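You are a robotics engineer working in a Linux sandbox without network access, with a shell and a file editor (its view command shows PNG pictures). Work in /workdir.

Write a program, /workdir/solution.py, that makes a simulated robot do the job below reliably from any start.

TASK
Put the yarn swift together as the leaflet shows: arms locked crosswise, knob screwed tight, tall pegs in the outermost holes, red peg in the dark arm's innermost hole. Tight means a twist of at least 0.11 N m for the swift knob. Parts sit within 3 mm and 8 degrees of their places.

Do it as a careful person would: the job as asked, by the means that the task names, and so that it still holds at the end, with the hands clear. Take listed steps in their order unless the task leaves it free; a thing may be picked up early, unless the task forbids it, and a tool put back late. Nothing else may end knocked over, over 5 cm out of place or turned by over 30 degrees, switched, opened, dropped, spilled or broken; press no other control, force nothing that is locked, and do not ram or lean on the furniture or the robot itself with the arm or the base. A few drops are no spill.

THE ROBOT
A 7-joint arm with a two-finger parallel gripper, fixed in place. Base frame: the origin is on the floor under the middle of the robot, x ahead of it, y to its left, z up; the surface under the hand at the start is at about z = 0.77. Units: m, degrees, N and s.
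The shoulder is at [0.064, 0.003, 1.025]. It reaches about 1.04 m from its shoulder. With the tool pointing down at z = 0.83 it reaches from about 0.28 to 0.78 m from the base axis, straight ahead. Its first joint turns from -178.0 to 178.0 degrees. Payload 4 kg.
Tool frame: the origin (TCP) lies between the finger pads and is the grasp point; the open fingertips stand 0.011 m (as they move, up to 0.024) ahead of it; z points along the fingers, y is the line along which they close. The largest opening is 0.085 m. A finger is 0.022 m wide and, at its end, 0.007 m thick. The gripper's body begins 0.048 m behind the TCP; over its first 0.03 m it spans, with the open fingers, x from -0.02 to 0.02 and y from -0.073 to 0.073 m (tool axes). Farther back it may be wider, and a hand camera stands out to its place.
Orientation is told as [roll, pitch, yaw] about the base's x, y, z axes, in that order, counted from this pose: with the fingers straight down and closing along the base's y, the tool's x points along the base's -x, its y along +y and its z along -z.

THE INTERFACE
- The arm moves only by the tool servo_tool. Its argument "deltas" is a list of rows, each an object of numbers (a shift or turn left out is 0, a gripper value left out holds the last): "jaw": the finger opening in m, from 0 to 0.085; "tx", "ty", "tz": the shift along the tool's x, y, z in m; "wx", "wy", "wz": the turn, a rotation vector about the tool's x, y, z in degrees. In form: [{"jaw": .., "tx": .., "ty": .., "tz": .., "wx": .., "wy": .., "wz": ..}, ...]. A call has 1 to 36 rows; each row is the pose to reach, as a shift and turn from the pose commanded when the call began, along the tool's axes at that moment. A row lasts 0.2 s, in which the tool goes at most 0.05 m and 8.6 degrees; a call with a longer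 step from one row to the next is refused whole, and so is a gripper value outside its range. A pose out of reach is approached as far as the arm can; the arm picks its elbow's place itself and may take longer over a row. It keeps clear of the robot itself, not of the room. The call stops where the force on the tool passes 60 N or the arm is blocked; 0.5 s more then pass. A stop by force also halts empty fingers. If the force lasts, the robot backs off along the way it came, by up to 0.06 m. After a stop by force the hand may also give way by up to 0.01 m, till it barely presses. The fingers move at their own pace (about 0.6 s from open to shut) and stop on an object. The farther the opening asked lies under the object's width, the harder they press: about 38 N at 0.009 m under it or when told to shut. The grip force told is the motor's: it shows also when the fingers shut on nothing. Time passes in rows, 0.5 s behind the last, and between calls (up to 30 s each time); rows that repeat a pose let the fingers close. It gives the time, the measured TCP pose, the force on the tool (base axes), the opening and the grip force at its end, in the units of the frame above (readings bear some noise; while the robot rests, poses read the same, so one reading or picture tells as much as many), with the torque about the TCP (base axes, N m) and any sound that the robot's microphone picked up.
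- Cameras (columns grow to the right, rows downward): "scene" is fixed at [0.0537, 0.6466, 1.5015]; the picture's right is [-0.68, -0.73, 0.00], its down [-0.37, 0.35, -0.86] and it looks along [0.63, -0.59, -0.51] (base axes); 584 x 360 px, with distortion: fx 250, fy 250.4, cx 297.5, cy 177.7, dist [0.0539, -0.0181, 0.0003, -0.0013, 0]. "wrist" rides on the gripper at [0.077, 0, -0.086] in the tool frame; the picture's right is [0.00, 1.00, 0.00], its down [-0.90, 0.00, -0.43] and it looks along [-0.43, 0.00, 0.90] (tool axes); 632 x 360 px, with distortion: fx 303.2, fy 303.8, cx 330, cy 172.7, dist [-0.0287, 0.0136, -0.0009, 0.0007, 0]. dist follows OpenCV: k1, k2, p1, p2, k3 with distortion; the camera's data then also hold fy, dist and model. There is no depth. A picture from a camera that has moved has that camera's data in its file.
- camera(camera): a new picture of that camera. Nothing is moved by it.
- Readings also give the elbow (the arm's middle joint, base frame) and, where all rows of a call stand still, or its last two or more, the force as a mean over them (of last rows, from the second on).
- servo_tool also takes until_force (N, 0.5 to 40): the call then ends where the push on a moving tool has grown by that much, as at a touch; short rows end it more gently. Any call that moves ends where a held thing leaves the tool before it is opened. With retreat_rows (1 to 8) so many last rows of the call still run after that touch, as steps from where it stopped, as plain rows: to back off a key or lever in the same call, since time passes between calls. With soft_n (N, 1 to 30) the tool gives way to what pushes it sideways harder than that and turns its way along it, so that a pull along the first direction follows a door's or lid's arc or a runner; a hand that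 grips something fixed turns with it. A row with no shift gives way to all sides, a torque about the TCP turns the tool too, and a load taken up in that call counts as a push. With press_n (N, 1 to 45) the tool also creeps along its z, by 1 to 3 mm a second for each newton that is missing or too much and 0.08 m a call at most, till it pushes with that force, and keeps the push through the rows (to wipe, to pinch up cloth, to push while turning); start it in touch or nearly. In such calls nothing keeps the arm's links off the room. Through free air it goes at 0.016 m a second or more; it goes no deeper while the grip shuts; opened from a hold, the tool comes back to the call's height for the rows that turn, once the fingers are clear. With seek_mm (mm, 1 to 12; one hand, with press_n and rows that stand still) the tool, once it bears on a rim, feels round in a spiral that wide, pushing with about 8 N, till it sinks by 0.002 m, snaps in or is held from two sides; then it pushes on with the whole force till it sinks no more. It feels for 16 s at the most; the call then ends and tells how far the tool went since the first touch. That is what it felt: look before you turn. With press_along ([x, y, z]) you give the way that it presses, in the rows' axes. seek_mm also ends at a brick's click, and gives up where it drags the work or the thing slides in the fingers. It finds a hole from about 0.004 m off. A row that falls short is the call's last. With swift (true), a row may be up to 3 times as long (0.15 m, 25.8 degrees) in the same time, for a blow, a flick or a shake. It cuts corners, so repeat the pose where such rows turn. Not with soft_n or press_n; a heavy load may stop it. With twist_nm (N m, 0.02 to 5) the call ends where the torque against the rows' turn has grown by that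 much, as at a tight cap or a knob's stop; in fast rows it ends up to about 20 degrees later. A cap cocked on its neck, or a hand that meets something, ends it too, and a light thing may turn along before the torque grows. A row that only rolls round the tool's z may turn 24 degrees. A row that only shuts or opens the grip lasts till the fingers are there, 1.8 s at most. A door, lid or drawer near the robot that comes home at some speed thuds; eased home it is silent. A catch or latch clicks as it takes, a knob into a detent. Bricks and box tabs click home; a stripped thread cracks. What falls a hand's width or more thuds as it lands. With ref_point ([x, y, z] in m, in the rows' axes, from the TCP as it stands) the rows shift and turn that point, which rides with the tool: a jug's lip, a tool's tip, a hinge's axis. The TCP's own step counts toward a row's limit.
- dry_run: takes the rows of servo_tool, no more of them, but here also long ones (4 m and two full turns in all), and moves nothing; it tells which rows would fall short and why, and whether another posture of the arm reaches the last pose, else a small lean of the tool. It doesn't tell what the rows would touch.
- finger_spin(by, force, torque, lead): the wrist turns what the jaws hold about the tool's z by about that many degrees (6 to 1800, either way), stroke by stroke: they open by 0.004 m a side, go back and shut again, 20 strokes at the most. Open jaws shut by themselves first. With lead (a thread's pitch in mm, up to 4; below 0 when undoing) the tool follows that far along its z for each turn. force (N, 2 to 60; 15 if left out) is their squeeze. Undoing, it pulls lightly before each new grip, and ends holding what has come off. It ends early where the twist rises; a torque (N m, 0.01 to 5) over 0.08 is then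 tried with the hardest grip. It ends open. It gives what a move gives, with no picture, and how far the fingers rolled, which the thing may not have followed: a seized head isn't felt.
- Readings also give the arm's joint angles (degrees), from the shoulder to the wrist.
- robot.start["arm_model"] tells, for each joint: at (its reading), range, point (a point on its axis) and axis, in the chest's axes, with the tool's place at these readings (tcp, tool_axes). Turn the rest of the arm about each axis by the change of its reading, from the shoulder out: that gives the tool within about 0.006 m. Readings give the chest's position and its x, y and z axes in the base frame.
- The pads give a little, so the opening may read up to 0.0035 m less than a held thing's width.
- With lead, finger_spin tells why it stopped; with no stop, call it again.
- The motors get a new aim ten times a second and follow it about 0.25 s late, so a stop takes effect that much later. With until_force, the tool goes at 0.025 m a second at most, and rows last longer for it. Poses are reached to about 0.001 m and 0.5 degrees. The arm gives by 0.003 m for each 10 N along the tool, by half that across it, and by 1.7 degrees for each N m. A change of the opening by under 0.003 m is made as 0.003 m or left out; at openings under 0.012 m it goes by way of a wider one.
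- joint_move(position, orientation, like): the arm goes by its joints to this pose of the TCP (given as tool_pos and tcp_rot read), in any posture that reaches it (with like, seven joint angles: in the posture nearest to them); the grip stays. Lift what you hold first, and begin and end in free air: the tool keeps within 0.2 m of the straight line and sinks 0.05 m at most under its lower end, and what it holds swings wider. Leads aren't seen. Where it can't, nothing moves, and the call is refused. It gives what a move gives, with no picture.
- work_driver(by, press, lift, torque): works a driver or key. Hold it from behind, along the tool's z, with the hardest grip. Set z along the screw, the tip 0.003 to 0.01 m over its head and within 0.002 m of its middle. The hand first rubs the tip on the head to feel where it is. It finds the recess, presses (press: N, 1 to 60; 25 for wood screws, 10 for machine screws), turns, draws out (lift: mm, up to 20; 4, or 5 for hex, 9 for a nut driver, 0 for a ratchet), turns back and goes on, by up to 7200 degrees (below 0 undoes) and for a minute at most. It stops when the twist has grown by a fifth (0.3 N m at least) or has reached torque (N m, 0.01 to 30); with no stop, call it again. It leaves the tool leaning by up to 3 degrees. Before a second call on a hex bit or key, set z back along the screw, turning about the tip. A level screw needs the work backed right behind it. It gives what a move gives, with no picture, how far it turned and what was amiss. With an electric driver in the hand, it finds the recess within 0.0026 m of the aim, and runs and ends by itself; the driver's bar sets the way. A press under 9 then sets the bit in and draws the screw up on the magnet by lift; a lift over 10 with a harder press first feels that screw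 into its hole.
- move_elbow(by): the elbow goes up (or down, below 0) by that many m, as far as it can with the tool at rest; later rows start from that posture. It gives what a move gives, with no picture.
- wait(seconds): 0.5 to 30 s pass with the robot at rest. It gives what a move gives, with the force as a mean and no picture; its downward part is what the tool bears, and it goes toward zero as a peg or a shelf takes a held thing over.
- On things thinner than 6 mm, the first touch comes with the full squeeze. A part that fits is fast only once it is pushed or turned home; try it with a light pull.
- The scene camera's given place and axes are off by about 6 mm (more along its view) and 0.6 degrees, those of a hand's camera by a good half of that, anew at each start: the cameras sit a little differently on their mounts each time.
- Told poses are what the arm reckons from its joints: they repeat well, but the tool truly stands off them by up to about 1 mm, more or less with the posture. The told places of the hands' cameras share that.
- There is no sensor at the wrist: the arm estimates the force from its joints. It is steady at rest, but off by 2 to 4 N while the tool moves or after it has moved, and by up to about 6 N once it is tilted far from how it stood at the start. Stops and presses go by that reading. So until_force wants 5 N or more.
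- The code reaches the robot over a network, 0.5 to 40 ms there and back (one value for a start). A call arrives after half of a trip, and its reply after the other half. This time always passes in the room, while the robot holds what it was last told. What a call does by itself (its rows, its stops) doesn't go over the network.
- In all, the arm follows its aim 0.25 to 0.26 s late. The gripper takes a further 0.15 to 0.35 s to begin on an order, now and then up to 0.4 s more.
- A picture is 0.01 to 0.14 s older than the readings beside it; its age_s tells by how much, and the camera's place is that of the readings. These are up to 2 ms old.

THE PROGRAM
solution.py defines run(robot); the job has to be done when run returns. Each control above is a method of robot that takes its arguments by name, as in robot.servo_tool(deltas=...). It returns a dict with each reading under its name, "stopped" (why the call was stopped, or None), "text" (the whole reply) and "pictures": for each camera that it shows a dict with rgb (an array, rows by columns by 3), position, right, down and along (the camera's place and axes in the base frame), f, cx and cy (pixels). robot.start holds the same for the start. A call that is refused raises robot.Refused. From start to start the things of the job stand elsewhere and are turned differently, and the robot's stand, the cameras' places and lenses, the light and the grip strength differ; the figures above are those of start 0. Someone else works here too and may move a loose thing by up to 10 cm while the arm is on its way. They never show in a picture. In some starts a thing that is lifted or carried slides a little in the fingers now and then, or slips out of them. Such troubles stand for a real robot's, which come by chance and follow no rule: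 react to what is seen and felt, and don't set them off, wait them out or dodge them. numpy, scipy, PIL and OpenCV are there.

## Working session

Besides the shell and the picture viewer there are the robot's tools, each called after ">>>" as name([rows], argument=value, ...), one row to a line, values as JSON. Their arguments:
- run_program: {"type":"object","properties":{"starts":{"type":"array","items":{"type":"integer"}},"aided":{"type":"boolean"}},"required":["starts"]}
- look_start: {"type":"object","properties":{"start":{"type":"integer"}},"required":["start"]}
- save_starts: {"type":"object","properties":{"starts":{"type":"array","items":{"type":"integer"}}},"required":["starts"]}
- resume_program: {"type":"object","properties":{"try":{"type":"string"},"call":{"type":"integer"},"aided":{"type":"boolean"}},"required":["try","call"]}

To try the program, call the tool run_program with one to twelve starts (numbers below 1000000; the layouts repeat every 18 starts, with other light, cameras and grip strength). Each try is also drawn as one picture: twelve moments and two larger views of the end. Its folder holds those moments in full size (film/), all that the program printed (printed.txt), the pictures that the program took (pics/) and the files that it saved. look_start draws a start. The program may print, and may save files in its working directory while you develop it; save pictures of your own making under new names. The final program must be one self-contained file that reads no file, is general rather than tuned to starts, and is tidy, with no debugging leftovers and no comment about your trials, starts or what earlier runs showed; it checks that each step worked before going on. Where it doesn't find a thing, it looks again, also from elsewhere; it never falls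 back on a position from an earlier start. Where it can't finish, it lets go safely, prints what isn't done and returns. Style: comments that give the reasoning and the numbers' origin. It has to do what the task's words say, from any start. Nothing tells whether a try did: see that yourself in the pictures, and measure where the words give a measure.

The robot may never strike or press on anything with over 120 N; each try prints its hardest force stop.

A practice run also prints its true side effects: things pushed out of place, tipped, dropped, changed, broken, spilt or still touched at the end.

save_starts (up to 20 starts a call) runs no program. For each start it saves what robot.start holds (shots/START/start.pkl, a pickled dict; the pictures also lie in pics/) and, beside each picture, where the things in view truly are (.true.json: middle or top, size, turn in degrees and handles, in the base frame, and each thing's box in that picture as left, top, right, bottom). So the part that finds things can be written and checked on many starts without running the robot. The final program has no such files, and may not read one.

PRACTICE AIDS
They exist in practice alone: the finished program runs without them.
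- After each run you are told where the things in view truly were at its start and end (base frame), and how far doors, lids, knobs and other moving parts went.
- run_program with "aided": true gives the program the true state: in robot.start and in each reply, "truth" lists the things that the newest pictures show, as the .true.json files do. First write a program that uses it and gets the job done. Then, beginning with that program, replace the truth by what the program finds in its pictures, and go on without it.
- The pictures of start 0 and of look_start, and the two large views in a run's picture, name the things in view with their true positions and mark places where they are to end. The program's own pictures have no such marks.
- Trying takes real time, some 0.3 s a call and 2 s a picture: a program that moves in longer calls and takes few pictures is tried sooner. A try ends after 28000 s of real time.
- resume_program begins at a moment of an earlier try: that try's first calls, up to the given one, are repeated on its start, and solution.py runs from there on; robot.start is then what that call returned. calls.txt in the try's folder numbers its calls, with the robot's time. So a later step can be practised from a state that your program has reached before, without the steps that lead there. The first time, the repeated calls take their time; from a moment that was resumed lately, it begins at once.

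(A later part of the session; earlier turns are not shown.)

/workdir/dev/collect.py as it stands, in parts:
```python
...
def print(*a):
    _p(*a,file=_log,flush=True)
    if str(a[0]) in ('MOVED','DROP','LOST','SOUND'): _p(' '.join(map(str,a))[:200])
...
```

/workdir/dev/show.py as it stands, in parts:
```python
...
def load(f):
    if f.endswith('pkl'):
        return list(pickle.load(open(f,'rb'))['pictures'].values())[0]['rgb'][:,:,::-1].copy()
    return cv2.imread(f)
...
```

>>> run_program(starts=[10,11,12,13,14,15,16,17], aided=true)

```text
start 10: the program ran to its end; ended at 467 s after 258 calls; force stops 0; side effects: none; picture: runs/012_start10/film.png
truly, at the start (base frame, m): swift foot middle [0.527, -0.016, 0.823], turned 147.0 degrees; brass bearing disc middle [0.579, 0.376, 0.802], turned -89.0 degrees; light swift arm middle [0.605, -0.402, 0.799], turned 6.0 degrees; dark swift arm middle [0.599, -0.336, 0.799], turned 6.0 degrees; white collar middle [0.581, 0.288, 0.801], turned -89.0 degrees; tall swift peg middle [0.436, 0.405, 0.842], turned -89.0 degrees; tall swift peg middle [0.437, 0.355, 0.842], turned -89.0 degrees; tall swift peg middle [0.438, 0.305, 0.842], turned -89.0 degrees; tall swift peg middle [0.439, 0.255, 0.842], turned -89.0 degrees; short red peg middle [0.504, 0.391, 0.811], turned -89.0 degrees; swift knob middle [0.506, 0.311, 0.811], turned -89.0 degrees
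truly, at the end (base frame, m): swift foot middle [0.526, -0.016, 0.823], turned 140.0 degrees; light swift arm middle [0.526, -0.016, 0.841], turned 40.0 degrees; dark swift arm middle [0.526, -0.016, 0.841], turned -50.0 degrees; white collar middle [0.526, -0.016, 0.855], turned -46.0 degrees; tall swift peg middle [0.391, 0.144, 0.895], turned 0.0 degrees; tall swift peg middle [0.687, 0.119, 0.895], turned -134.0 degrees; tall swift peg middle [0.366, -0.151, 0.895], turned 0.0 degrees; tall swift peg middle [0.662, -0.176, 0.895], turned -139.0 degrees; short red peg middle [0.469, 0.053, 0.865], turned 0.0 degrees; swift knob middle [0.526, -0.016, 0.877], turned -74.0 degrees

start 11: the program ran to its end; ended at 477 s after 257 calls; force stops 0; side effects: none; picture: runs/012_start11/film.png
truly, at the start (base frame, m): swift foot middle [0.642, 0.102, 0.823], turned -2.0 degrees; brass bearing disc middle [0.63, 0.439, 0.802], turned -88.0 degrees; light swift arm middle [0.638, -0.322, 0.799], turned -13.0 degrees; dark swift arm middle [0.653, -0.258, 0.799], turned -13.0 degrees; white collar middle [0.633, 0.351, 0.801], turned -88.0 degrees; tall swift peg middle [0.485, 0.464, 0.842], turned -88.0 degrees; tall swift peg middle [0.487, 0.415, 0.842], turned -88.0 degrees; tall swift peg middle [0.49, 0.365, 0.842], turned -88.0 degrees; tall swift peg middle [0.492, 0.315, 0.842], turned -88.0 degrees; short red peg middle [0.554, 0.452, 0.811], turned -88.0 degrees; swift knob middle [0.557, 0.372, 0.811], turned -88.0 degrees; peg board middle [0.576, 0.393, 0.783], turned -88.0 degrees
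truly, at the end (base frame, m): swift foot middle [0.641, 0.102, 0.823], turned -6.0 degrees; light swift arm middle [0.641, 0.102, 0.841], turned 68.0 degrees; dark swift arm middle [0.642, 0.102, 0.841], turned -21.0 degrees; white collar middle [0.642, 0.102, 0.855], turned -33.0 degrees; tall swift peg middle [0.445, 0.178, 0.896], turned -45.0 degrees; tall swift peg middle [0.72, 0.298, 0.895], turned -73.0 degrees; tall swift peg middle [0.561, -0.096, 0.896], turned -38.0 degrees; tall swift peg middle [0.836, 0.025, 0.896], turned -79.0 degrees; short red peg middle [0.559, 0.135, 0.866], turned 17.0 degrees; swift knob middle [0.641, 0.102, 0.877], turned -77.0 degrees; yarn swift leaflet middle [1.001, 0.053, 0.903], turned -88.0 degrees; peg board middle [0.577, 0.393, 0.783], turned -87.0 degrees

start 12: the program ran to its end; ended at 464 s after 257 calls; force stops 0; side effects: sw peg0 does not stay where it was left; sw tail does not stay where it was left; sw peg1 does not stay where it was left; picture: runs/012_start12/film.png
truly, at the start (base frame, m): swift foot middle [0.49, -0.067, 0.823], turned 160.0 degrees; brass bearing disc middle [0.528, 0.343, 0.802], turned -85.0 degrees; light swift arm middle [0.607, -0.448, 0.799], turned -12.0 degrees; dark swift arm middle [0.62, -0.383, 0.799], turned -12.0 degrees; white collar middle [0.536, 0.256, 0.801], turned -85.0 degrees; tall swift peg middle [0.383, 0.362, 0.842], turned -85.0 degrees; tall swift peg middle [0.387, 0.312, 0.842], turned -85.0 degrees; tall swift peg middle [0.391, 0.263, 0.842], turned -85.0 degrees; tall swift peg middle [0.396, 0.213, 0.842], turned -85.0 degrees; short red peg middle [0.452, 0.353, 0.812], turned -85.0 degrees; swift knob middle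 [0.459, 0.273, 0.811], turned -85.0 degrees; peg board middle [0.477, 0.295, 0.783], turned -85.0 degrees
truly, at the end (base frame, m): swift foot middle [0.49, -0.067, 0.823], turned 160.0 degrees; light swift arm middle [0.491, -0.067, 0.841], turned 56.0 degrees; dark swift arm middle [0.491, -0.067, 0.841], turned -33.0 degrees; white collar middle [0.491, -0.067, 0.855], turned -4.0 degrees; tall swift peg middle [0.315, 0.048, 0.896], turned 176.0 degrees; tall swift peg middle [0.609, 0.11, 0.896], turned 39.0 degrees; tall swift peg middle [0.375, -0.239, 0.896], turned -41.0 degrees; tall swift peg middle [0.667, -0.182, 0.896], turned -169.0 degrees; short red peg middle [0.415, -0.017, 0.866], turned 28.0 degrees; swift knob middle [0.49, -0.067, 0.877], turned -66.0 degrees

start 13: the program ran to its end; ended at 466 s after 257 calls; force stops 0; side effects: sw peg2 does not stay where it was left; sw peg3 does not stay where it was left; picture: runs/012_start13/film.png
truly, at the start (base frame, m): swift foot middle [0.529, 0.188, 0.823], turned 96.0 degrees; brass bearing disc middle [0.574, 0.536, 0.802], turned -86.0 degrees; light swift arm middle [0.606, -0.223, 0.799], turned -17.0 degrees; dark swift arm middle [0.625, -0.16, 0.799], turned -17.0 degrees; white collar middle [0.581, 0.448, 0.801], turned -86.0 degrees; tall swift peg middle [0.43, 0.556, 0.842], turned -86.0 degrees; tall swift peg middle [0.433, 0.506, 0.842], turned -86.0 degrees; tall swift peg middle [0.437, 0.457, 0.842], turned -86.0 degrees; tall swift peg middle [0.441, 0.407, 0.842], turned -86.0 degrees; short red peg middle [0.498, 0.546, 0.812], turned -86.0 degrees; swift knob middle [0.504, 0.467, 0.811], turned -86.0 degrees; peg board middle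 [0.523, 0.488, 0.783], turned -86.0 degrees
truly, at the end (base frame, m): swift foot middle [0.529, 0.188, 0.823], turned 94.0 degrees; light swift arm middle [0.529, 0.188, 0.841], turned 50.0 degrees; dark swift arm middle [0.529, 0.188, 0.841], turned -40.0 degrees; white collar middle [0.53, 0.188, 0.855], turned -39.0 degrees; tall swift peg middle [0.365, 0.326, 0.895], turned -45.0 degrees; tall swift peg middle [0.666, 0.351, 0.896], turned -55.0 degrees; tall swift peg middle [0.392, 0.028, 0.896], turned -10.0 degrees; tall swift peg middle [0.691, 0.055, 0.897], turned -152.0 degrees; short red peg middle [0.461, 0.244, 0.868], turned 50.0 degrees; swift knob middle [0.529, 0.188, 0.877], turned -68.0 degrees

start 14: the program ran to its end; ended at 463 s after 257 calls; force stops 0; side effects: none; picture: runs/012_start14/film.png
truly, at the start (base frame, m): swift foot middle [0.513, 0.058, 0.823], turned 100.0 degrees; brass bearing disc middle [0.527, 0.398, 0.802], turned -86.0 degrees; light swift arm middle [0.511, -0.388, 0.799], turned -12.0 degrees; dark swift arm middle [0.525, -0.323, 0.799], turned -12.0 degrees; white collar middle [0.534, 0.31, 0.801], turned -86.0 degrees; tall swift peg middle [0.382, 0.418, 0.842], turned -86.0 degrees; tall swift peg middle [0.386, 0.368, 0.842], turned -86.0 degrees; tall swift peg middle [0.39, 0.318, 0.842], turned -86.0 degrees; tall swift peg middle [0.394, 0.268, 0.842], turned -86.0 degrees; short red peg middle [0.451, 0.408, 0.812], turned -86.0 degrees; swift knob middle [0.457, 0.328, 0.811], turned -86.0 degrees; peg board middle [0.476, 0.35, 0.783], turned -86.0 degrees; yarn swift leaflet middle [0.826, 0.003, 0.903], turned -83.0 degrees
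truly, at the end (base frame, m): swift foot middle [0.513, 0.058, 0.823], turned 100.0 degrees; light swift arm middle [0.513, 0.058, 0.841], turned 52.0 degrees; dark swift arm middle [0.513, 0.058, 0.841], turned -38.0 degrees; white collar middle [0.513, 0.058, 0.855], turned -47.0 degrees; tall swift peg middle [0.347, 0.187, 0.895], turned 0.0 degrees; tall swift peg middle [0.643, 0.224, 0.895], turned -123.0 degrees; tall swift peg middle [0.384, -0.107, 0.895], turned 14.0 degrees; tall swift peg middle [0.679, -0.071, 0.895], turned -151.0 degrees; short red peg middle [0.442, 0.113, 0.865], turned 20.0 degrees; swift knob middle [0.513, 0.058, 0.877], turned -66.0 degrees; yarn swift leaflet middle [0.826, 0.003, 0.903], turned -83.0 degrees; peg board middle [0.476, 0.35, 0.783], turned -86.0 degrees

start 15: the program ran to its end; ended at 468 s after 257 calls; force stops 0; side effects: none; picture: runs/012_start15/film.png
truly, at the start (base frame, m): swift foot middle [0.525, 0.098, 0.823], turned -71.0 degrees; brass bearing disc middle [0.572, 0.383, 0.802], turned -85.0 degrees; light swift arm middle [0.606, -0.38, 0.799], turned 2.0 degrees; dark swift arm middle [0.604, -0.314, 0.799], turned 2.0 degrees; white collar middle [0.58, 0.295, 0.801], turned -85.0 degrees; tall swift peg middle [0.427, 0.401, 0.842], turned -85.0 degrees; tall swift peg middle [0.431, 0.351, 0.842], turned -85.0 degrees; tall swift peg middle [0.436, 0.302, 0.842], turned -85.0 degrees; tall swift peg middle [0.44, 0.252, 0.842], turned -85.0 degrees; short red peg middle [0.496, 0.392, 0.812], turned -85.0 degrees; swift knob middle [0.503, 0.312, 0.811], turned -85.0 degrees; peg board middle [0.521, 0.334, 0.783], turned -85.0 degrees
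truly, at the end (base frame, m): swift foot middle [0.525, 0.099, 0.823], turned -71.0 degrees; light swift arm middle [0.525, 0.099, 0.841], turned 54.0 degrees; dark swift arm middle [0.525, 0.098, 0.841], turned -36.0 degrees; white collar middle [0.525, 0.098, 0.855], turned -40.0 degrees; tall swift peg middle [0.355, 0.222, 0.895], turned 0.0 degrees; tall swift peg middle [0.648, 0.269, 0.895], turned -120.0 degrees; tall swift peg middle [0.403, -0.072, 0.895], turned 0.0 degrees; tall swift peg middle [0.695, -0.024, 0.895], turned -127.0 degrees; short red peg middle [0.452, 0.151, 0.865], turned 0.0 degrees; swift knob middle [0.525, 0.099, 0.877], turned -66.0 degrees; peg board middle [0.521, 0.334, 0.783], turned -85.0 degrees

start 16: the program ran to its end; ended at 461 s after 257 calls; force stops 0; side effects: sw peg0 does not stay where it was left; sw peg1 does not stay where it was left; sw tail does not stay where it was left; picture: runs/012_start16/film.png
truly, at the start (base frame, m): swift foot middle [0.503, 0.118, 0.823], turned 107.0 degrees; brass bearing disc middle [0.535, 0.429, 0.802], turned -90.0 degrees; light swift arm middle [0.585, -0.309, 0.799], turned -3.0 degrees; dark swift arm middle [0.588, -0.243, 0.799], turned -3.0 degrees; white collar middle [0.535, 0.341, 0.801], turned -90.0 degrees; tall swift peg middle [0.392, 0.46, 0.842], turned -90.0 degrees; tall swift peg middle [0.392, 0.41, 0.842], turned -90.0 degrees; tall swift peg middle [0.392, 0.36, 0.842], turned -90.0 degrees; tall swift peg middle [0.392, 0.31, 0.842], turned -90.0 degrees; short red peg middle [0.46, 0.445, 0.812], turned -90.0 degrees; swift knob middle [0.46, 0.365, 0.811], turned -90.0 degrees; peg board middle [0.48, 0.385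, 0.783], turned -90.0 degrees; checked napkin middle [0.769, 0.415, 0.807], its own corners [[0.85, 0.32, 0.783], [0.696, 0.455, 0.775], [0.808, 0.497, 0.775], [0.83, 0.472, 0.775]], 23% lying open; linen tray middle [0.79, 0.415, 0.781], turned -90.0 degrees
truly, at the end (base frame, m): swift foot middle [0.503, 0.118, 0.823], turned 107.0 degrees; light swift arm middle [0.503, 0.118, 0.841], turned 72.0 degrees; dark swift arm middle [0.503, 0.118, 0.841], turned -17.0 degrees; white collar middle [0.503, 0.118, 0.855], turned -42.0 degrees; tall swift peg middle [0.305, 0.18, 0.896], turned 72.0 degrees; tall swift peg middle [0.567, 0.317, 0.894], turned -39.0 degrees; tall swift peg middle [0.437, -0.083, 0.897], turned 63.0 degrees; tall swift peg middle [0.703, 0.057, 0.896], turned 121.0 degrees; short red peg middle [0.418, 0.146, 0.866], turned 43.0 degrees; swift knob middle [0.503, 0.118, 0.877], turned -70.0 degrees; peg board middle [0.48, 0.385, 0.783], turned -90.0 degrees

start 17: the program ran to its end; ended at 63 s after 41 calls; force stops 0; side effects: none; picture: runs/012_start17/film.png
truly, at the start (base frame, m): swift foot middle [0.584, 0.156, 0.823], turned 30.0 degrees; brass bearing disc middle [0.628, 0.504, 0.802], turned -86.0 degrees; light swift arm middle [0.648, -0.257, 0.799], turned 5.0 degrees; dark swift arm middle [0.643, -0.191, 0.799], turned 5.0 degrees; white collar middle [0.633, 0.417, 0.801], turned -86.0 degrees; tall swift peg middle [0.483, 0.527, 0.842], turned -86.0 degrees; tall swift peg middle [0.486, 0.477, 0.842], turned -86.0 degrees; tall swift peg middle [0.489, 0.427, 0.842], turned -86.0 degrees; tall swift peg middle [0.492, 0.377, 0.842], turned -86.0 degrees; short red peg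 middle [0.552, 0.516, 0.812], turned -86.0 degrees; swift knob middle [0.557, 0.436, 0.811], turned -86.0 degrees
truly, at the end (base frame, m): swift foot middle [0.584, 0.156, 0.823], turned 30.0 degrees; brass bearing disc middle [0.628, 0.504, 0.802], turned -86.0 degrees; light swift arm middle [0.648, -0.257, 0.799], turned 5.0 degrees; dark swift arm middle [0.643, -0.191, 0.799], turned 5.0 degrees; white collar middle [0.633, 0.417, 0.801], turned -86.0 degrees; tall swift peg middle [0.483, 0.527, 0.842], turned -86.0 degrees; tall swift peg middle [0.486, 0.477, 0.842], turned -86.0 degrees; tall swift peg middle [0.489, 0.427, 0.842], turned -86.0 degrees; tall swift peg middle [0.492, 0.377, 0.842], turned -86.0 degrees; short red peg middle [0.552, 0.516, 0.812], turned -86.0 degrees; swift knob middle [0.557, 0.436, 0.811], turned -86.0 degrees; peg board middle [0.576, 0.457, 0.783], turned -86.0 degrees
DROP disc
```

```bash
cd /workdir; python dev/show.py runs/011_start0/00[0-7]*.pkl -c 2
```

```text
(no output)
```

View /workdir/dev/v.png

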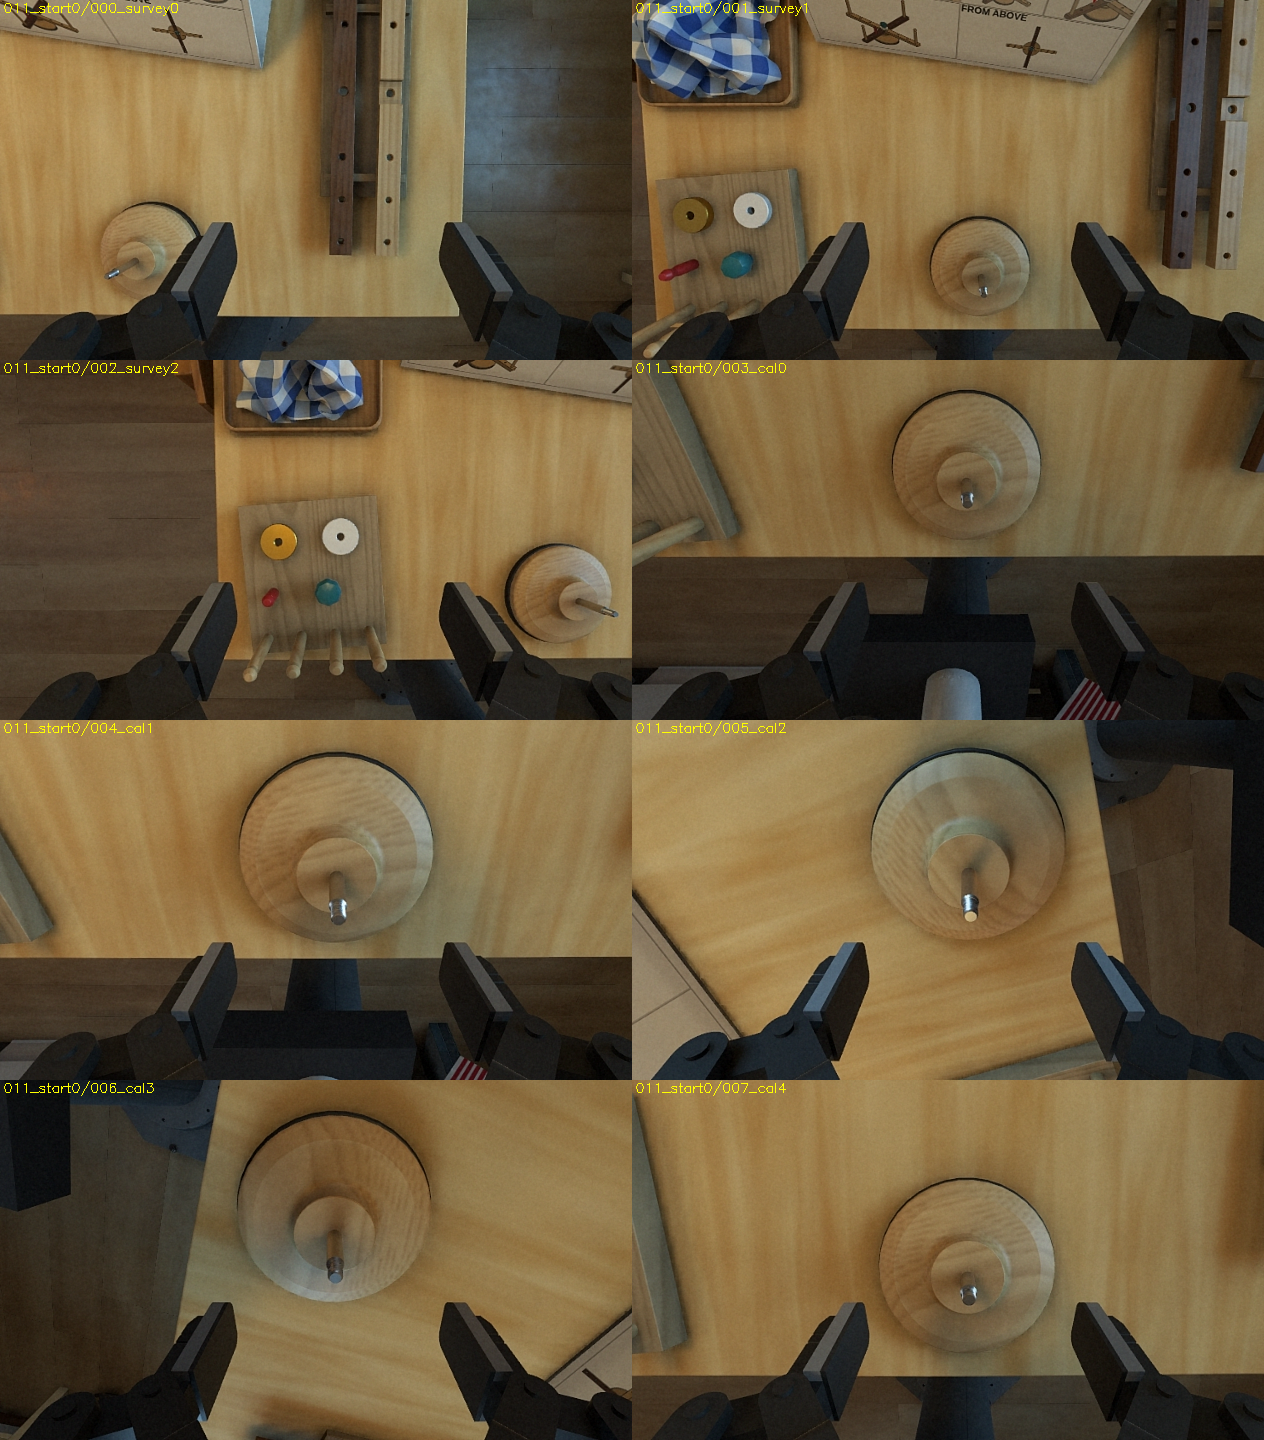

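```bash
cd /workdir; for s in 12 13 16; do echo == $s; grep -E "psi|MOVED|spin|put|ends|SOUND" runs/012_start$s/log.txt | cut -c1-260; done; echo; cat runs/012_start17/log.txt | cut -c1-400
```

```text
== 12
disc put 59.0 [0.4905, -0.0672, 0.8435] [0.4 0.  1.1] [0.0, 0.1, 180.0] F [0.4, -1.5, 0.7] 0.0514 22.6 None []
disc ends {'name': 'brass bearing disc', 'centre': [0.49, -0.067, 0.826], 'size': [0.052, 0.049, 0.012], 'yaw': -85.0, 'tilt': 0, 'foot_top_z': [0.82, 0.832]}
psi 45 0.09
light put 83.7 [0.4623, -0.0949, 0.8536] [0.3 0.4 1.1] [0.1, 12.2, -135.1] F [2.3, 1.9, 2.1] 0.0318 23.1 None []
light ends {'name': 'light swift arm', 'centre': [0.49, -0.067, 0.841], 'size': [0.46, 0.032, 0.018], 'yaw': 45.0, 'tilt': 0, 'foot_top_z': [0.832, 0.85]}
dark put 111.3 [0.4613, -0.0387, 0.8543] [0.4 0.  0.9] [0.1, 0.3, 134.9] F [1.3, -0.7, 1.0] 0.0318 23.0 None []
dark ends {'name': 'dark swift arm', 'centre': [0.49, -0.067, 0.841], 'size': [0.46, 0.032, 0.018], 'yaw': -45.0, 'tilt': 0, 'foot_top_z': [0.832, 0.85]}
collar put 136.8 [0.4914, -0.0669, 0.8727] [0.4 0.4 1.1] [-0.3, -0.2, 180.0] F [-1.4, 0.2, 2.8] 0.05 22.8 None []
collar ends {'name': 'white collar', 'centre': [0.49, -0.067, 0.855], 'size': [0.052, 0.049, 0.01], 'yaw': -39.0, 'tilt': 0, 'foot_top_z': [0.85, 0.86]}
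knob put 159.5 [0.4913, -0.0669, 0.8993] [0. 0. 0.] [-0.1, 0.2, -180.0] F [-0.1, -1.3, 1.1] 0.0353 22.5 stopped in row 5: the force on the tool changed by as much as was asked; the commanded pose now lies on the row's line, as far along as the tool got []
spin 225.1 [0.4899, -0.0664, 0.8966] [0. 0. 0.] [-0.5, -0.2, -40.1] F [0.2, -1.0, -0.3] 0.0528 0.0 None ['fingers rolled: 940.0', 'strokes: 6']
  HAND spin 225.1 [-0.4 -0.3 15.6] tilt 0 yaw 109 w 0.0528 0.0
spin 284.9 [0.4904, -0.0673, 0.8949] [0. 0. 0.] [0.3, 0.3, -39.8] F [-0.9, -0.3, -0.6] 0.0522 0.1 None ['fingers rolled: 720.0', 'strokes: 5']
  HAND spin 284.9 [ 0.4 -0.1 15.9] tilt 0 yaw 108 w 0.0522 0.1
spin 338.6 [0.4902, -0.0675, 0.8932] [0. 0. 0.] [0.0, -0.7, 56.6] F [-0.4, 0.6, -0.1] 0.0514 0.0 the twist at the wrist rose to the torque asked for ['fingers rolled: 476.0', 'strokes: 5']
  HAND spin 338.6 [-0.1  0.4 16.2] tilt 0 yaw -123 w 0.0514 0.0
peg0 put 364.4 [0.6385, -0.2153, 0.9292] [0.1 0.6 0.4] [0.0, -17.9, 14.6] F [0.6, -1.2, 0.8] 0.0161 23.1 None []
peg0 ends {'name': 'tall swift peg', 'centre': [0.638, -0.215, 0.895], 'size': [0.016, 0.016, 0.125], 'yaw': -165.0, 'tilt': 0, 'foot_top_z': [0.833, 0.958]}
peg1 put 390.2 [0.3414, -0.2154, 0.929] [ 0.2 -0.3 -0.2] [-0.1, -17.9, 180.0] F [-0.3, -0.8, 0.6] 0.0161 22.9 None []
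peg1 ends {'name': 'tall swift peg', 'centre': [0.341, -0.215, 0.895], 'size': [0.016, 0.016, 0.125], 'yaw': 0.0, 'tilt': 0, 'foot_top_z': [0.833, 0.958]}
peg2 put 413.2 [0.6391, 0.0809, 0.9279] [ 0.2  0.3 -0.5] [0.1, -18.0, 43.0] F [0.6, 0.4, 1.4] 0.0161 22.4 None []
peg2 ends {'name': 'tall swift peg', 'centre': [0.639, 0.081, 0.895], 'size': [0.016, 0.016, 0.125], 'yaw': -137.0, 'tilt': 0, 'foot_top_z': [0.833, 0.958]}
peg3 put 435.7 [0.3426, 0.0824, 0.9365] [0. 0. 0.] [0.1, -18.1, -179.9] F [0.0, -0.5, 3.2] 0.0161 22.9 stopped in row 6: the force on the tool changed by as much as was asked; the commanded pose now lies on the row's line, as far along as the tool got []
peg3 ends {'name': 'tall swift peg', 'centre': [0.344, 0.082, 0.896], 'size': [0.016, 0.016, 0.125], 'yaw': 31.0, 'tilt': 1, 'foot_top_z': [0.834, 0.959]}
red put 458.5 [0.4159, -0.0156, 0.9034] [0. 0. 0.] [-0.1, 0.1, 180.0] F [-1.3, -1.1, 1.4] 0.0161 22.2 stopped in row 5: the force on the tool changed by as much as was asked; the commanded pose now lies on the row's line, as far along as the tool got []
red ends {'name': 'short red peg', 'centre': [0.413, -0.019, 0.866], 'size': [0.016, 0.016, 0.065], 'yaw': 88.0, 'tilt': 2, 'foot_top_z': [0.833, 0.899]}
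== 13
disc put 61.9 [0.5293, 0.1878, 0.8437] [0.6 0.  1. ] [-0.1, 4.1, 180.0] F [-0.6, 0.7, 0.4] 0.0517 33.6 None []
disc ends {'name': 'brass bearing disc', 'centre': [0.53, 0.188, 0.826], 'size': [0.052, 0.049, 0.012], 'yaw': -86.0, 'tilt': 0, 'foot_top_z': [0.82, 0.832]}
psi 45 0.09
light put 86.7 [0.5021, 0.1594, 0.854] [0.3 0.3 0.4] [0.0, 0.1, -134.9] F [0.9, 1.0, 0.3] 0.032 34.0 None []
light ends {'name': 'light swift arm', 'centre': [0.53, 0.188, 0.841], 'size': [0.46, 0.032, 0.018], 'yaw': 45.0, 'tilt': 0, 'foot_top_z': [0.832, 0.85]}
dark put 113.8 [0.5009, 0.2157, 0.8545] [0.  0.5 0.5] [0.0, 0.4, 134.7] F [0.1, 1.3, 2.0] 0.032 34.1 None []
dark ends {'name': 'dark swift arm', 'centre': [0.529, 0.187, 0.841], 'size': [0.46, 0.032, 0.018], 'yaw': -45.0, 'tilt': 0, 'foot_top_z': [0.832, 0.85]}
collar put 138.8 [0.5303, 0.1877, 0.8735] [ 0.5 -0.4  0.3] [0.3, 0.1, -179.9] F [0.0, 0.6, 1.6] 0.0504 33.7 None []
collar ends {'name': 'white collar', 'centre': [0.53, 0.188, 0.855], 'size': [0.052, 0.049, 0.01], 'yaw': -40.0, 'tilt': 0, 'foot_top_z': [0.85, 0.86]}
knob put 161.2 [0.5292, 0.1875, 0.8997] [0. 0. 0.] [0.1, 0.1, 179.8] F [0.9, 0.1, 2.4] 0.0356 33.7 stopped in row 5: the force on the tool changed by as much as was asked; the commanded pose now lies on the row's line, as far along as the tool got []
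spin 225.4 [0.5299, 0.1876, 0.8977] [0. 0. 0.] [-0.3, 0.2, -0.8] F [0.3, 0.7, 0.9] 0.0517 0.1 None ['fingers rolled: 900.0', 'strokes: 6']
  HAND spin 225.4 [ 0.8  0.5 16.7] tilt 0 yaw 111 w 0.0517 0.1
spin 284.9 [0.53, 0.1873, 0.8963] [0. 0. 0.] [0.2, -0.2, -0.9] F [-1.1, 1.5, 0.5] 0.0517 0.1 None ['fingers rolled: 720.0', 'strokes: 5']
  HAND spin 284.9 [ 1.1  0.6 17.3] tilt 0 yaw 110 w 0.0517 0.1
spin 339.7 [0.53, 0.1881, 0.8958] [0. 0. 0.] [-0.4, -0.3, 60.0] F [-1.0, 0.5, 0.2] 0.0517 0.1 the twist at the wrist rose to the torque asked for ['fingers rolled: 502.0', 'strokes: 5']
  HAND spin 339.7 [ 0.7  0.9 18.8] tilt 0 yaw -128 w 0.0517 0.1
peg0 put 365.4 [0.6726, 0.0338, 0.9292] [0.2 0.1 0. ] [0.2, -18.0, 38.1] F [0.7, 1.2, 1.7] 0.016 33.7 None []
peg0 ends {'name': 'tall swift peg', 'centre': [0.672, 0.035, 0.895], 'size': [0.016, 0.016, 0.125], 'yaw': -141.0, 'tilt': 0, 'foot_top_z': [0.833, 0.958]}
peg1 put 389.6 [0.3761, 0.0444, 0.9282] [ 0.5 -0.2  0.2] [0.0, -18.0, 180.0] F [-1.5, 0.4, 2.0] 0.016 33.9 None []
peg1 ends {'name': 'tall swift peg', 'centre': [0.376, 0.045, 0.895], 'size': [0.016, 0.016, 0.125], 'yaw': 0.0, 'tilt': 0, 'foot_top_z': [0.833, 0.958]}
peg2 put 412.0 [0.6828, 0.33, 0.9289] [ 0.  -0.   0.1] [0.0, -18.1, 62.8] F [0.0, 0.4, 1.5] 0.016 34.2 None []
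peg2 ends {'name': 'tall swift peg', 'centre': [0.683, 0.331, 0.895], 'size': [0.016, 0.016, 0.125], 'yaw': -116.0, 'tilt': 0, 'foot_top_z': [0.833, 0.958]}
peg3 put 434.4 [0.3872, 0.3409, 0.9293] [-0.4 -0.4  0.4] [0.0, -18.2, 179.8] F [0.2, 0.9, 1.8] 0.016 34.4 None []
peg3 ends {'name': 'tall swift peg', 'centre': [0.386, 0.341, 0.895], 'size': [0.016, 0.016, 0.125], 'yaw': 0.0, 'tilt': 0, 'foot_top_z': [0.833, 0.958]}
red put 459.5 [0.47, 0.2535, 0.8885] [-0.   0.2  0.5] [0.0, -1.8, -179.9] F [-0.6, 1.5, 2.1] 0.016 34.1 None []
red ends {'name': 'short red peg', 'centre': [0.474, 0.26, 0.866], 'size': [0.016, 0.016, 0.065], 'yaw': 49.0, 'tilt': 1, 'foot_top_z': [0.833, 0.898]}
== 16
disc put 57.2 [0.5028, 0.118, 0.843] [-0.1  0.1  1.4] [0.1, -0.2, -180.0] F [-0.8, 0.4, 4.0] 0.0521 32.9 None []
disc ends {'name': 'brass bearing disc', 'centre': [0.503, 0.118, 0.826], 'size': [0.052, 0.049, 0.012], 'yaw': -90.0, 'tilt': 0, 'foot_top_z': [0.82, 0.832]}
psi 54 0.08529320728937916
light put 82.7 [0.479, 0.0855, 0.8595] [ 0.1 -0.2  2. ] [0.0, 0.7, -126.1] F [-1.8, -0.1, 4.5] 0.0319 32.8 None []
light ends {'name': 'light swift arm', 'centre': [0.503, 0.118, 0.841], 'size': [0.46, 0.032, 0.018], 'yaw': 54.0, 'tilt': 0, 'foot_top_z': [0.832, 0.85]}
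dark put 110.7 [0.4703, 0.1418, 0.8608] [-0.1  0.1  2.1] [0.0, 0.3, 143.8] F [-0.4, 1.0, 3.2] 0.0319 32.6 None []
dark ends {'name': 'dark swift arm', 'centre': [0.503, 0.118, 0.841], 'size': [0.46, 0.032, 0.018], 'yaw': -36.0, 'tilt': 0, 'foot_top_z': [0.832, 0.85]}
collar put 134.7 [0.5029, 0.1184, 0.8734] [-0.1  0.   0.7] [-0.1, -0.1, -179.9] F [0.9, -0.4, 2.7] 0.0521 32.6 None []
collar ends {'name': 'white collar', 'centre': [0.503, 0.118, 0.855], 'size': [0.052, 0.049, 0.01], 'yaw': -54.0, 'tilt': 0, 'foot_top_z': [0.85, 0.86]}
knob put 156.1 [0.503, 0.118, 0.8981] [0. 0. 0.] [-0.1, 0.0, -180.0] F [0.5, 1.0, 2.1] 0.0347 32.2 stopped in row 5: the force on the tool changed by as much as was asked; the commanded pose now lies on the row's line, as far along as the tool got []
spin 222.1 [0.5025, 0.1182, 0.8956] [0. 0. 0.] [0.3, 0.3, -19.7] F [-0.3, 0.9, -0.2] 0.0515 0.1 None ['fingers rolled: 920.0', 'strokes: 6']
  HAND spin 222.1 [-0.6 -0.1 14.6] tilt 0 yaw 107 w 0.0515 0.1
spin 282.9 [0.5028, 0.1179, 0.8942] [0. 0. 0.] [0.1, -0.5, -20.2] F [-1.2, -0.2, -0.6] 0.0515 0.0 None ['fingers rolled: 720.0', 'strokes: 5']
  HAND spin 282.9 [-0.   0.1 15.2] tilt 0 yaw 106 w 0.0515 0.0
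spin 337.0 [0.5018, 0.1188, 0.8928] [0. 0. 0.] [-0.7, -0.3, 59.2] F [-0.1, 1.2, -0.3] 0.0515 0.0 the twist at the wrist rose to the torque asked for ['fingers rolled: 502.0', 'strokes: 5']
  HAND spin 337.0 [ 0.2 -1.2 15.8] tilt 0 yaw -129 w 0.0515 0.0
peg0 put 362.8 [0.673, -0.0047, 0.9274] [ 0.3  0.2 -0.5] [0.2, -18.0, 34.5] F [-0.5, 0.4, -0.5] 0.0161 32.8 None []
peg0 ends {'name': 'tall swift peg', 'centre': [0.672, -0.005, 0.895], 'size': [0.016, 0.016, 0.125], 'yaw': -146.0, 'tilt': 0, 'foot_top_z': [0.833, 0.958]}
peg1 put 387.1 [0.3806, -0.0519, 0.9286] [ 0.1 -0.3  0. ] [-0.1, -18.0, 179.9] F [-0.9, 0.7, 1.8] 0.0155 33.3 None []
peg1 ends {'name': 'tall swift peg', 'centre': [0.38, -0.052, 0.895], 'size': [0.016, 0.016, 0.125], 'yaw': -16.0, 'tilt': 0, 'foot_top_z': [0.833, 0.958]}
peg2 put 409.2 [0.6257, 0.2881, 0.9287] [0.1 0.3 0.4] [-0.1, -18.0, 61.9] F [-0.2, 0.1, 0.5] 0.0161 32.6 None []
peg2 ends {'name': 'tall swift peg', 'centre': [0.626, 0.288, 0.895], 'size': [0.016, 0.016, 0.125], 'yaw': -118.0, 'tilt': 0, 'foot_top_z': [0.833, 0.958]}
peg3 put 431.3 [0.3331, 0.241, 0.9287] [-0.  -0.1 -0.5] [-0.1, -18.1, -179.8] F [0.3, 1.3, 2.4] 0.0161 32.9 None []
peg3 ends {'name': 'tall swift peg', 'centre': [0.333, 0.241, 0.895], 'size': [0.016, 0.016, 0.125], 'yaw': 0.0, 'tilt': 0, 'foot_top_z': [0.833, 0.958]}
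red put 454.9 [0.429, 0.171, 0.8887] [-0.7  0.1  0.1] [-0.1, 0.0, 179.9] F [0.5, 1.1, 1.0] 0.0161 32.7 None []
red ends {'name': 'short red peg', 'centre': [0.424, 0.164, 0.866], 'size': [0.016, 0.016, 0.065], 'yaw': 29.0, 'tilt': 5, 'foot_top_z': [0.833, 0.899]}

{'swift foot': ([0.584, 0.156, 0.823], 30.0), 'peg board': ([0.576, 0.457, 0.783], -86.0)}
STOP 39.5 [0.6174, 0.4241, 0.9892] [-10.6 -79.9  -1. ] [-0.1, 4.2, -179.9] F [0.3, -0.7, 0.2] 0.068 0.2 None ['out of reach, approached as far as the arm can: row 9 (row 9: joint 4 at its end (1 is at the shoulder); short by 0.017 m and 1.0 degrees)']
STOP 41.7 [0.6186, 0.4428, 0.9611] [ -9.4 -61.2  81.6] [-0.3, 4.4, -179.9] F [0.0, -1.2, 1.9] 0.068 0.0 None ['out of reach, approached as far as the arm can: row 2 (row 2: joint 4 at its end (1 is at the shoulder); short by 0.034 m and 0.0 degrees)']
STOP 46.5 [0.6224, 0.4798, 0.8727] [ -6.1 -24.2  53.2] [-0.2, 4.9, -179.9] F [0.0, -0.6, 0.2] 0.068 0.0 None ['out of reach, approached as far as the arm can: row 6 (row 6: joint 4 at its end (1 is at the shoulder); short by 0.02 m and 0.0 degrees)']
  HAND disc_down 46.5 [ -0.4 -23.9  71. ] tilt 0 yaw 94 w 0.068 0.0
  HAND disc_grip 48.4 [ -0.4 -24.3  70.7] tilt 0 yaw 94 w 0.0 17.8
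STOP 49.4 [0.6223, 0.4783, 0.8837] [ -0.1  -1.5 -24. ] [-0.4, 5.1, -179.9] F [-0.1, -0.5, 0.4] 0.0 18.0 None ['out of reach, approached as far as the arm can: row 2 (row 2: joint 4 at its end (1 is at the shoulder); short by 0.012 m and 0.0 degrees)']
  HAND disc_lift 49.4 [ -1.5 -25.1  82.1] tilt 0 yaw 94 w 0.0 18.0
DROP disc
STOP 50.8 [0.6207, 0.4779, 0.8942] [  -1.6   -0.4 -155.8] [-0.5, 5.2, -179.9] F [1.8, -0.5, -0.6] 0.0852 0.1 None ['out of reach, approached as far as the arm can: row 1 (row 1: joint 4 at its end (1 is at the shoulder); short by 0.023 m and 1.0 degrees)']
[('swift foot', [0.584, 0.156, 0.823], 30.0, 0), ('brass bearing disc', [0.628, 0.504, 0.802], -86.0, 0), ('light swift arm', [0.648, -0.257, 0.799], 5.0, 0), ('dark swift arm', [0.643, -0.191, 0.799], 5.0, 0), ('white collar', [0.633, 0.417, 0.801], -86.0, 0), ('tall swift peg', [0.492, 0.377, 0.842], -86.0, 0), ('short red peg', [0.552, 0.516, 0.812], -86.0, 0), ('swift knob', [0.557, 0.436, 0.8
```

```bash
cd /workdir; cat > dev/tr.py <<'E'
import sys,pickle,glob,numpy as np
d=sys.argv[1]; lo=int(sys.argv[2]); hi=int(sys.argv[3]) if len(sys.argv)>3 else 999
for f in sorted(glob.glob(d+'/[0-9]*.pkl')):
    n=int(f.split('/')[-1][:3])
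    if not lo<=n<=hi: continue
    r=pickle.load(open(f,'rb')); tr=r['truth']; tr=tr['things'] if isinstance(tr,dict) else tr
    s=''
    for t in tr:
        if 'size' in t and any(k in t['name'] for k in ('arm','peg','knob','foot','collar')) and 'board' not in t['name']:
            nm=t['name'].replace('swift ','').split()[0]
            s+=f" | {nm} {[int(round(x*1000)) for x in t['centre']]} y{t['yaw']:.0f} t{t['tilt']}"
    print(f.split('/')[-1][:-4],r['time'],s.replace(', ',','))
E
python dev/tr.py runs/012_start16 92; echo; python dev/tr.py runs/012_start13 100; echo;  python dev/tr.py runs/012_start11 92; python - <<'E'
import pickle
r=pickle.load(open('/workdir/runs/012_start16/105_end.pkl','rb')); print(r['truth'] if not isinstance(r['truth'],list) else [t for t in r['truth'] if 'size' not in t])
E
```

```text
092_peg3_over 427.3  | foot [503,118,823] y107 t0 | light [502,118,841] y54 t0 | dark [503,118,841] y-36 t0 | white [502,118,855] y-54 t0 | tall [333,241,951] y0 t0 | tall [626,288,895] y-118 t0 | tall [379,-51,895] y-16 t0 | tall [672,-5,895] y-146 t0 | short [460,445,812] y-90 t0 | knob [503,118,877] y-70 t0
093_peg3_hover 428.5  | foot [503,118,823] y107 t0 | light [502,118,841] y54 t0 | dark [503,118,841] y-36 t0 | white [502,118,855] y-54 t0 | tall [333,242,917] y0 t0 | tall [626,288,895] y-118 t0 | tall [379,-51,895] y-16 t0 | tall [672,-5,895] y-146 t0 | short [460,445,812] y-90 t0 | knob [503,118,877] y-70 t0
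094_peg3_in 431.3  | foot [503,118,823] y107 t0 | light [503,118,841] y54 t0 | dark [503,118,841] y-36 t0 | white [503,118,855] y-55 t0 | tall [333,241,895] y0 t0 | tall [626,288,895] y-118 t0 | tall [379,-51,895] y-16 t0 | tall [673,-4,897] y-155 t0 | short [460,445,812] y-90 t0 | knob [503,118,877] y-70 t0
095_peg3_done 434.5  | foot [503,118,823] y107 t0 | light [503,118,841] y54 t0 | dark [503,118,841] y-36 t0 | white [503,118,855] y-55 t0 | tall [333,241,895] y0 t0 | tall [626,288,895] y-118 t0 | tall [379,-51,895] y-16 t0 | tall [673,-5,895] y-155 t0 | short [460,445,812] y-90 t0 | knob [503,118,877] y-70 t0
096_red_look 438.7  | foot [503,118,823] y107 t0 | light [503,118,841] y54 t0 | dark [503,118,841] y-36 t0 | white [503,118,855] y-55 t0 | tall [333,241,895] y0 t0 | tall [626,288,895] y-118 t0 | tall [379,-51,895] y-16 t0 | tall [673,-5,895] y-155 t0 | short [460,445,812] y-90 t0 | knob [503,118,877] y-70 t0
097_red_near 440.0  | foot [503,118,823] y107 t0 | light [503,118,841] y54 t0 | dark [503,118,841] y-36 t0 | white [503,118,855] y-55 t0 | tall [333,241,895] y0 t0 | tall [626,288,895] y-118 t0 | tall [379,-51,895] y-16 t0 | tall [673,-5,895] y-155 t0 | short [460,445,812] y-90 t0 | knob [503,118,877] y-70 t0
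098_red_down 443.1  | foot [503,118,823] y107 t0 | light [503,118,841] y54 t0 | dark [503,118,841] y-36 t0 | white [503,118,855] y-55 t0 | tall [333,241,895] y0 t0 | tall [626,288,895] y-118 t0 | tall [379,-51,895] y-16 t0 | tall [673,-5,895] y-155 t0 | short [460,445,812] y-90 t0 | knob [503,118,877] y-70 t0
099_red_grip 444.4  | foot [503,118,823] y107 t0 | light [503,118,841] y54 t0 | dark [503,118,841] y-36 t0 | white [503,118,855] y-55 t0 | tall [333,241,895] y0 t0 | tall [626,288,895] y-118 t0 | tall [379,-51,895] y-16 t0 | tall [673,-5,895] y-155 t0 | short [461,445,812] y-90 t1 | knob [503,118,877] y-70 t0
100_red_lift 445.8  | foot [503,118,823] y107 t0 | light [503,118,841] y54 t0 | dark [503,118,841] y-36 t0 | white [503,118,855] y-55 t0 | tall [333,241,895] y0 t0 | tall [626,288,895] y-118 t0 | tall [379,-51,895] y-16 t0 | tall [673,-5,895] y-155 t0 | short [461,445,847] y-90 t0 | knob [503,118,877] y-70 t0
101_red_over 450.4  | foot [503,118,823] y107 t0 | light [503,118,841] y54 t0 | dark [503,118,841] y-36 t0 | white [503,118,855] y-55 t0 | tall [333,241,895] y0 t0 | tall [626,288,895] y-118 t0 | tall [379,-51,895] y-16 t0 | tall [673,-5,895] y-155 t0 | short [429,171,976] y-1 t0 | knob [503,118,877] y-70 t0
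102_red_hover 452.1  | foot [503,118,823] y107 t0 | light [503,118,841] y54 t0 | dark [503,118,841] y-36 t0 | white [503,118,855] y-55 t0 | tall [333,241,895] y0 t0 | tall [626,288,895] y-118 t0 | tall [379,-51,895] y-16 t0 | tall [673,-5,895] y-155 t0 | short [430,171,889] y0 t0 | knob [503,118,877] y-70 t0
103_red_in 454.9  | foot [503,118,823] y107 t0 | light [503,118,841] y54 t0 | dark [503,118,841] y-36 t1 | white [502,118,855] y-55 t1 | tall [332,241,893] y1 t1 | tall [626,288,895] y-118 t0 | tall [379,-51,895] y-16 t0 | tall [673,-4,899] y-155 t1 | short [429,171,865] y0 t0 | knob [503,118,877] y-70 t0
104_red_done 458.1  | foot [503,118,823] y107 t0 | light [503,117,841] y59 t0 | dark [502,118,841] y-31 t0 | white [503,118,856] y-62 t1 | tall [323,226,896] y13 t1 | tall [607,298,896] y-75 t5 | tall [396,-61,896] y-28 t2 | tall [681,7,896] y-146 t1 | short [424,164,866] y29 t5 | knob [503,118,877] y-70 t0
105_end 460.9  | foot [503,118,823] y107 t0 | light [503,118,841] y72 t0 | dark [503,118,841] y-17 t0 | white [503,118,855] y-42 t1 | tall [305,180,896] y72 t3 | tall [567,317,894] y-39 t1 | tall [437,-83,897] y63 t2 | tall [703,57,896] y121 t2 | short [418,146,866] y43 t4 | knob [503,118,877] y-70 t0

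100_red_lift 449.5  | foot [529,188,823] y94 t0 | light [529,188,841] y43 t0 | dark [529,188,841] y-47 t0 | white [529,188,855] y-42 t0 | tall [386,341,895] y0 t0 | tall [683,331,895] y-116 t0 | tall [376,45,895] y1 t0 | tall [672,34,895] y-142 t0 | short [497,547,846] y-86 t0 | knob [529,188,877] y-68 t0
101_red_over 454.9  | foot [529,188,823] y94 t0 | light [529,188,841] y43 t0 | dark [529,188,841] y-47 t0 | white [529,188,855] y-42 t0 | tall [386,341,895] y0 t0 | tall [683,331,895] y-116 t0 | tall [376,45,895] y1 t0 | tall [672,34,895] y-142 t0 | short [466,253,976] y-7 t1 | knob [529,188,877] y-68 t0
102_red_hover 456.7  | foot [529,188,823] y94 t0 | light [529,188,841] y43 t0 | dark [529,188,841] y-47 t0 | white [529,188,855] y-42 t0 | tall [386,341,895] y0 t0 | tall [683,331,895] y-116 t0 | tall [376,45,895] y1 t0 | tall [672,34,895] y-142 t0 | short [467,254,888] y-6 t1 | knob [529,188,877] y-68 t0
103_red_in 459.5  | foot [529,188,823] y94 t0 | light [529,188,841] y43 t0 | dark [529,188,841] y-47 t0 | white [529,188,855] y-42 t0 | tall [386,342,895] y0 t0 | tall [683,331,895] y-116 t0 | tall [376,45,895] y1 t0 | tall [671,34,896] y-142 t0 | short [468,254,865] y-6 t1 | knob [529,188,877] y-68 t0
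104_red_done 463.0  | foot [529,188,823] y94 t0 | light [529,188,841] y38 t1 | dark [529,188,841] y-52 t0 | white [529,188,855] y-52 t1 | tall [400,355,895] y-27 t2 | tall [696,318,895] y-64 t2 | tall [366,59,897] y-18 t2 | tall [657,26,897] y-140 t5 | short [474,260,866] y49 t1 | knob [529,188,877] y-68 t0
105_end 465.8  | foot [529,188,823] y94 t0 | light [529,188,841] y50 t0 | dark [529,188,841] y-40 t0 | white [530,188,855] y-39 t0 | tall [365,326,895] y-45 t5 | tall [666,351,896] y-55 t3 | tall [392,28,896] y-10 t1 | tall [691,55,897] y-152 t2 | short [461,244,868] y50 t5 | knob [529,188,877] y-68 t0

092_peg3_over 442.4  | foot [641,102,823] y-6 t0 | light [641,102,841] y53 t0 | dark [641,102,841] y-37 t0 | white [641,102,855] y-51 t0 | tall [475,229,952] y1 t1 | tall [768,270,895] y-123 t0 | tall [515,-66,895] y0 t0 | tall [808,-25,895] y-146 t0 | short [555,452,811] y-87 t0 | knob [641,102,877] y-77 t0
093_peg3_hover 443.6  | foot [641,102,823] y-6 t0 | light [641,102,841] y53 t0 | dark [641,102,841] y-37 t0 | white [641,102,855] y-51 t0 | tall [474,228,919] y1 t0 | tall [768,270,895] y-123 t0 | tall [515,-66,895] y0 t0 | tall [808,-25,895] y-146 t0 | short [555,452,811] y-87 t0 | knob [641,102,877] y-77 t0
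094_peg3_in 446.6  | foot [641,102,823] y-6 t0 | light [641,102,841] y53 t0 | dark [641,102,841] y-37 t0 | white [641,102,855] y-50 t0 | tall [473,229,895] y1 t0 | tall [768,270,895] y-123 t0 | tall [515,-66,895] y1 t0 | tall [809,-23,896] y-146 t0 | short [555,452,811] y-87 t0 | knob [641,102,877] y-77 t0
095_peg3_done 449.7  | foot [641,102,823] y-6 t0 | light [641,102,841] y53 t0 | dark [641,102,841] y-37 t0 | white [641,102,855] y-50 t0 | tall [473,228,895] y1 t0 | tall [768,270,895] y-123 t0 | tall [515,-66,895] y1 t0 | tall [809,-23,895] y-146 t0 | short [555,452,811] y-87 t0 | knob [641,102,877] y-77 t0
096_red_look 453.9  | foot [641,102,823] y-6 t0 | light [641,102,841] y53 t0 | dark [641,102,841] y-37 t0 | white [641,102,855] y-50 t0 | tall [473,228,895] y1 t0 | tall [768,270,895] y-123 t0 | tall [515,-66,895] y1 t0 | tall [809,-23,895] y-146 t0 | short [555,452,811] y-87 t0 | knob [641,102,877] y-77 t0
097_red_near 455.3  | foot [641,102,823] y-6 t0 | light [641,102,841] y53 t0 | dark [641,102,841] y-37 t0 | white [641,102,855] y-50 t0 | tall [473,228,895] y1 t0 | tall [768,270,895] y-123 t0 | tall [515,-66,895] y1 t0 | tall [809,-23,895] y-146 t0 | short [555,452,811] y-87 t0 | knob [641,102,877] y-77 t0
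098_red_down 458.5  | foot [641,102,823] y-6 t0 | light [641,102,841] y53 t0 | dark [641,102,841] y-37 t0 | white [641,102,855] y-50 t0 | tall [473,228,895] y1 t0 | tall [768,270,895] y-123 t0 | tall [515,-66,895] y1 t0 | tall [809,-23,895] y-146 t0 | short [555,452,811] y-87 t0 | knob [641,102,877] y-77 t0
099_red_grip 459.9  | foot [641,102,823] y-6 t0 | light [641,102,841] y53 t0 | dark [641,102,841] y-37 t0 | white [641,102,855] y-50 t0 | tall [473,228,895] y1 t0 | tall [768,270,895] y-123 t0 | tall [515,-66,895] y1 t0 | tall [809,-23,895] y-146 t0 | short [555,452,812] y-87 t0 | knob [641,102,877] y-77 t0
100_red_lift 461.3  | foot [641,102,823] y-6 t0 | light [641,102,841] y53 t0 | dark [641,102,841] y-37 t0 | white [641,102,855] y-50 t0 | tall [473,228,895] y1 t0 | tall [768,270,895] y-123 t0 | tall [515,-66,895] y1 t0 | tall [809,-23,895] y-146 t0 | short [555,452,846] y-87 t0 | knob [641,102,877] y-77 t0
101_red_over 466.1  | foot [641,102,823] y-6 t0 | light [641,102,841] y53 t0 | dark [641,102,841] y-37 t0 | white [641,102,855] y-50 t0 | tall [473,228,895] y1 t0 | tall [768,270,895] y-123 t0 | tall [515,-66,895] y1 t0 | tall [809,-23,895] y-146 t0 | short [569,157,977] y0 t1 | knob [641,102,877] y-77 t0
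102_red_hover 467.9  | foot [641,102,823] y-6 t0 | light [641,102,841] y53 t0 | dark [641,102,841] y-37 t0 | white [641,102,855] y-50 t0 | tall [473,228,895] y1 t0 | tall [768,270,895] y-123 t0 | tall [515,-66,895] y1 t0 | tall [809,-23,895] y-146 t0 | short [569,157,888] y0 t0 | knob [641,102,877] y-77 t0
103_red_in 470.8  | foot [641,102,823] y-6 t0 | light [642,102,841] y53 t0 | dark [642,102,841] y-37 t0 | white [642,102,855] y-50 t0 | tall [472,227,895] y-41 t1 | tall [767,270,896] y-123 t0 | tall [516,-66,895] y1 t0 | tall [811,-21,897] y-139 t2 | short [569,156,865] y0 t0 | knob [641,102,877] y-77 t0
104_red_done 473.9  | foot [641,102,823] y-6 t0 | light [641,102,841] y57 t0 | dark [641,102,841] y-32 t1 | white [642,102,855] y-46 t1 | tall [465,215,896] y-35 t2 | tall [757,276,895] y-95 t1 | tall [526,-74,896] y55 t1 | tall [819,-10,895] y-132 t1 | short [565,152,866] y-30 t6 | knob [641,102,877] y-77 t0
105_end 477.0  | foot [641,102,823] y-6 t0 | light [641,102,841] y68 t0 | dark [641,102,841] y-21 t1 | white [642,102,855] y-32 t1 | tall [447,179,896] y-41 t3 | tall [719,293,896] y-72 t4 | tall [564,-91,896] y-36 t2 | tall [837,27,896] y-76 t1 | short [558,135,866] y19 t3 | knob [641,102,877] y-77 t0
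[]
```

```bash
cd /workdir; python dev/show.py runs/012_start16/10[1-5]*.pkl runs/012_start13/10[3-5]*.pkl -c 2
```

```text
(no output)
```

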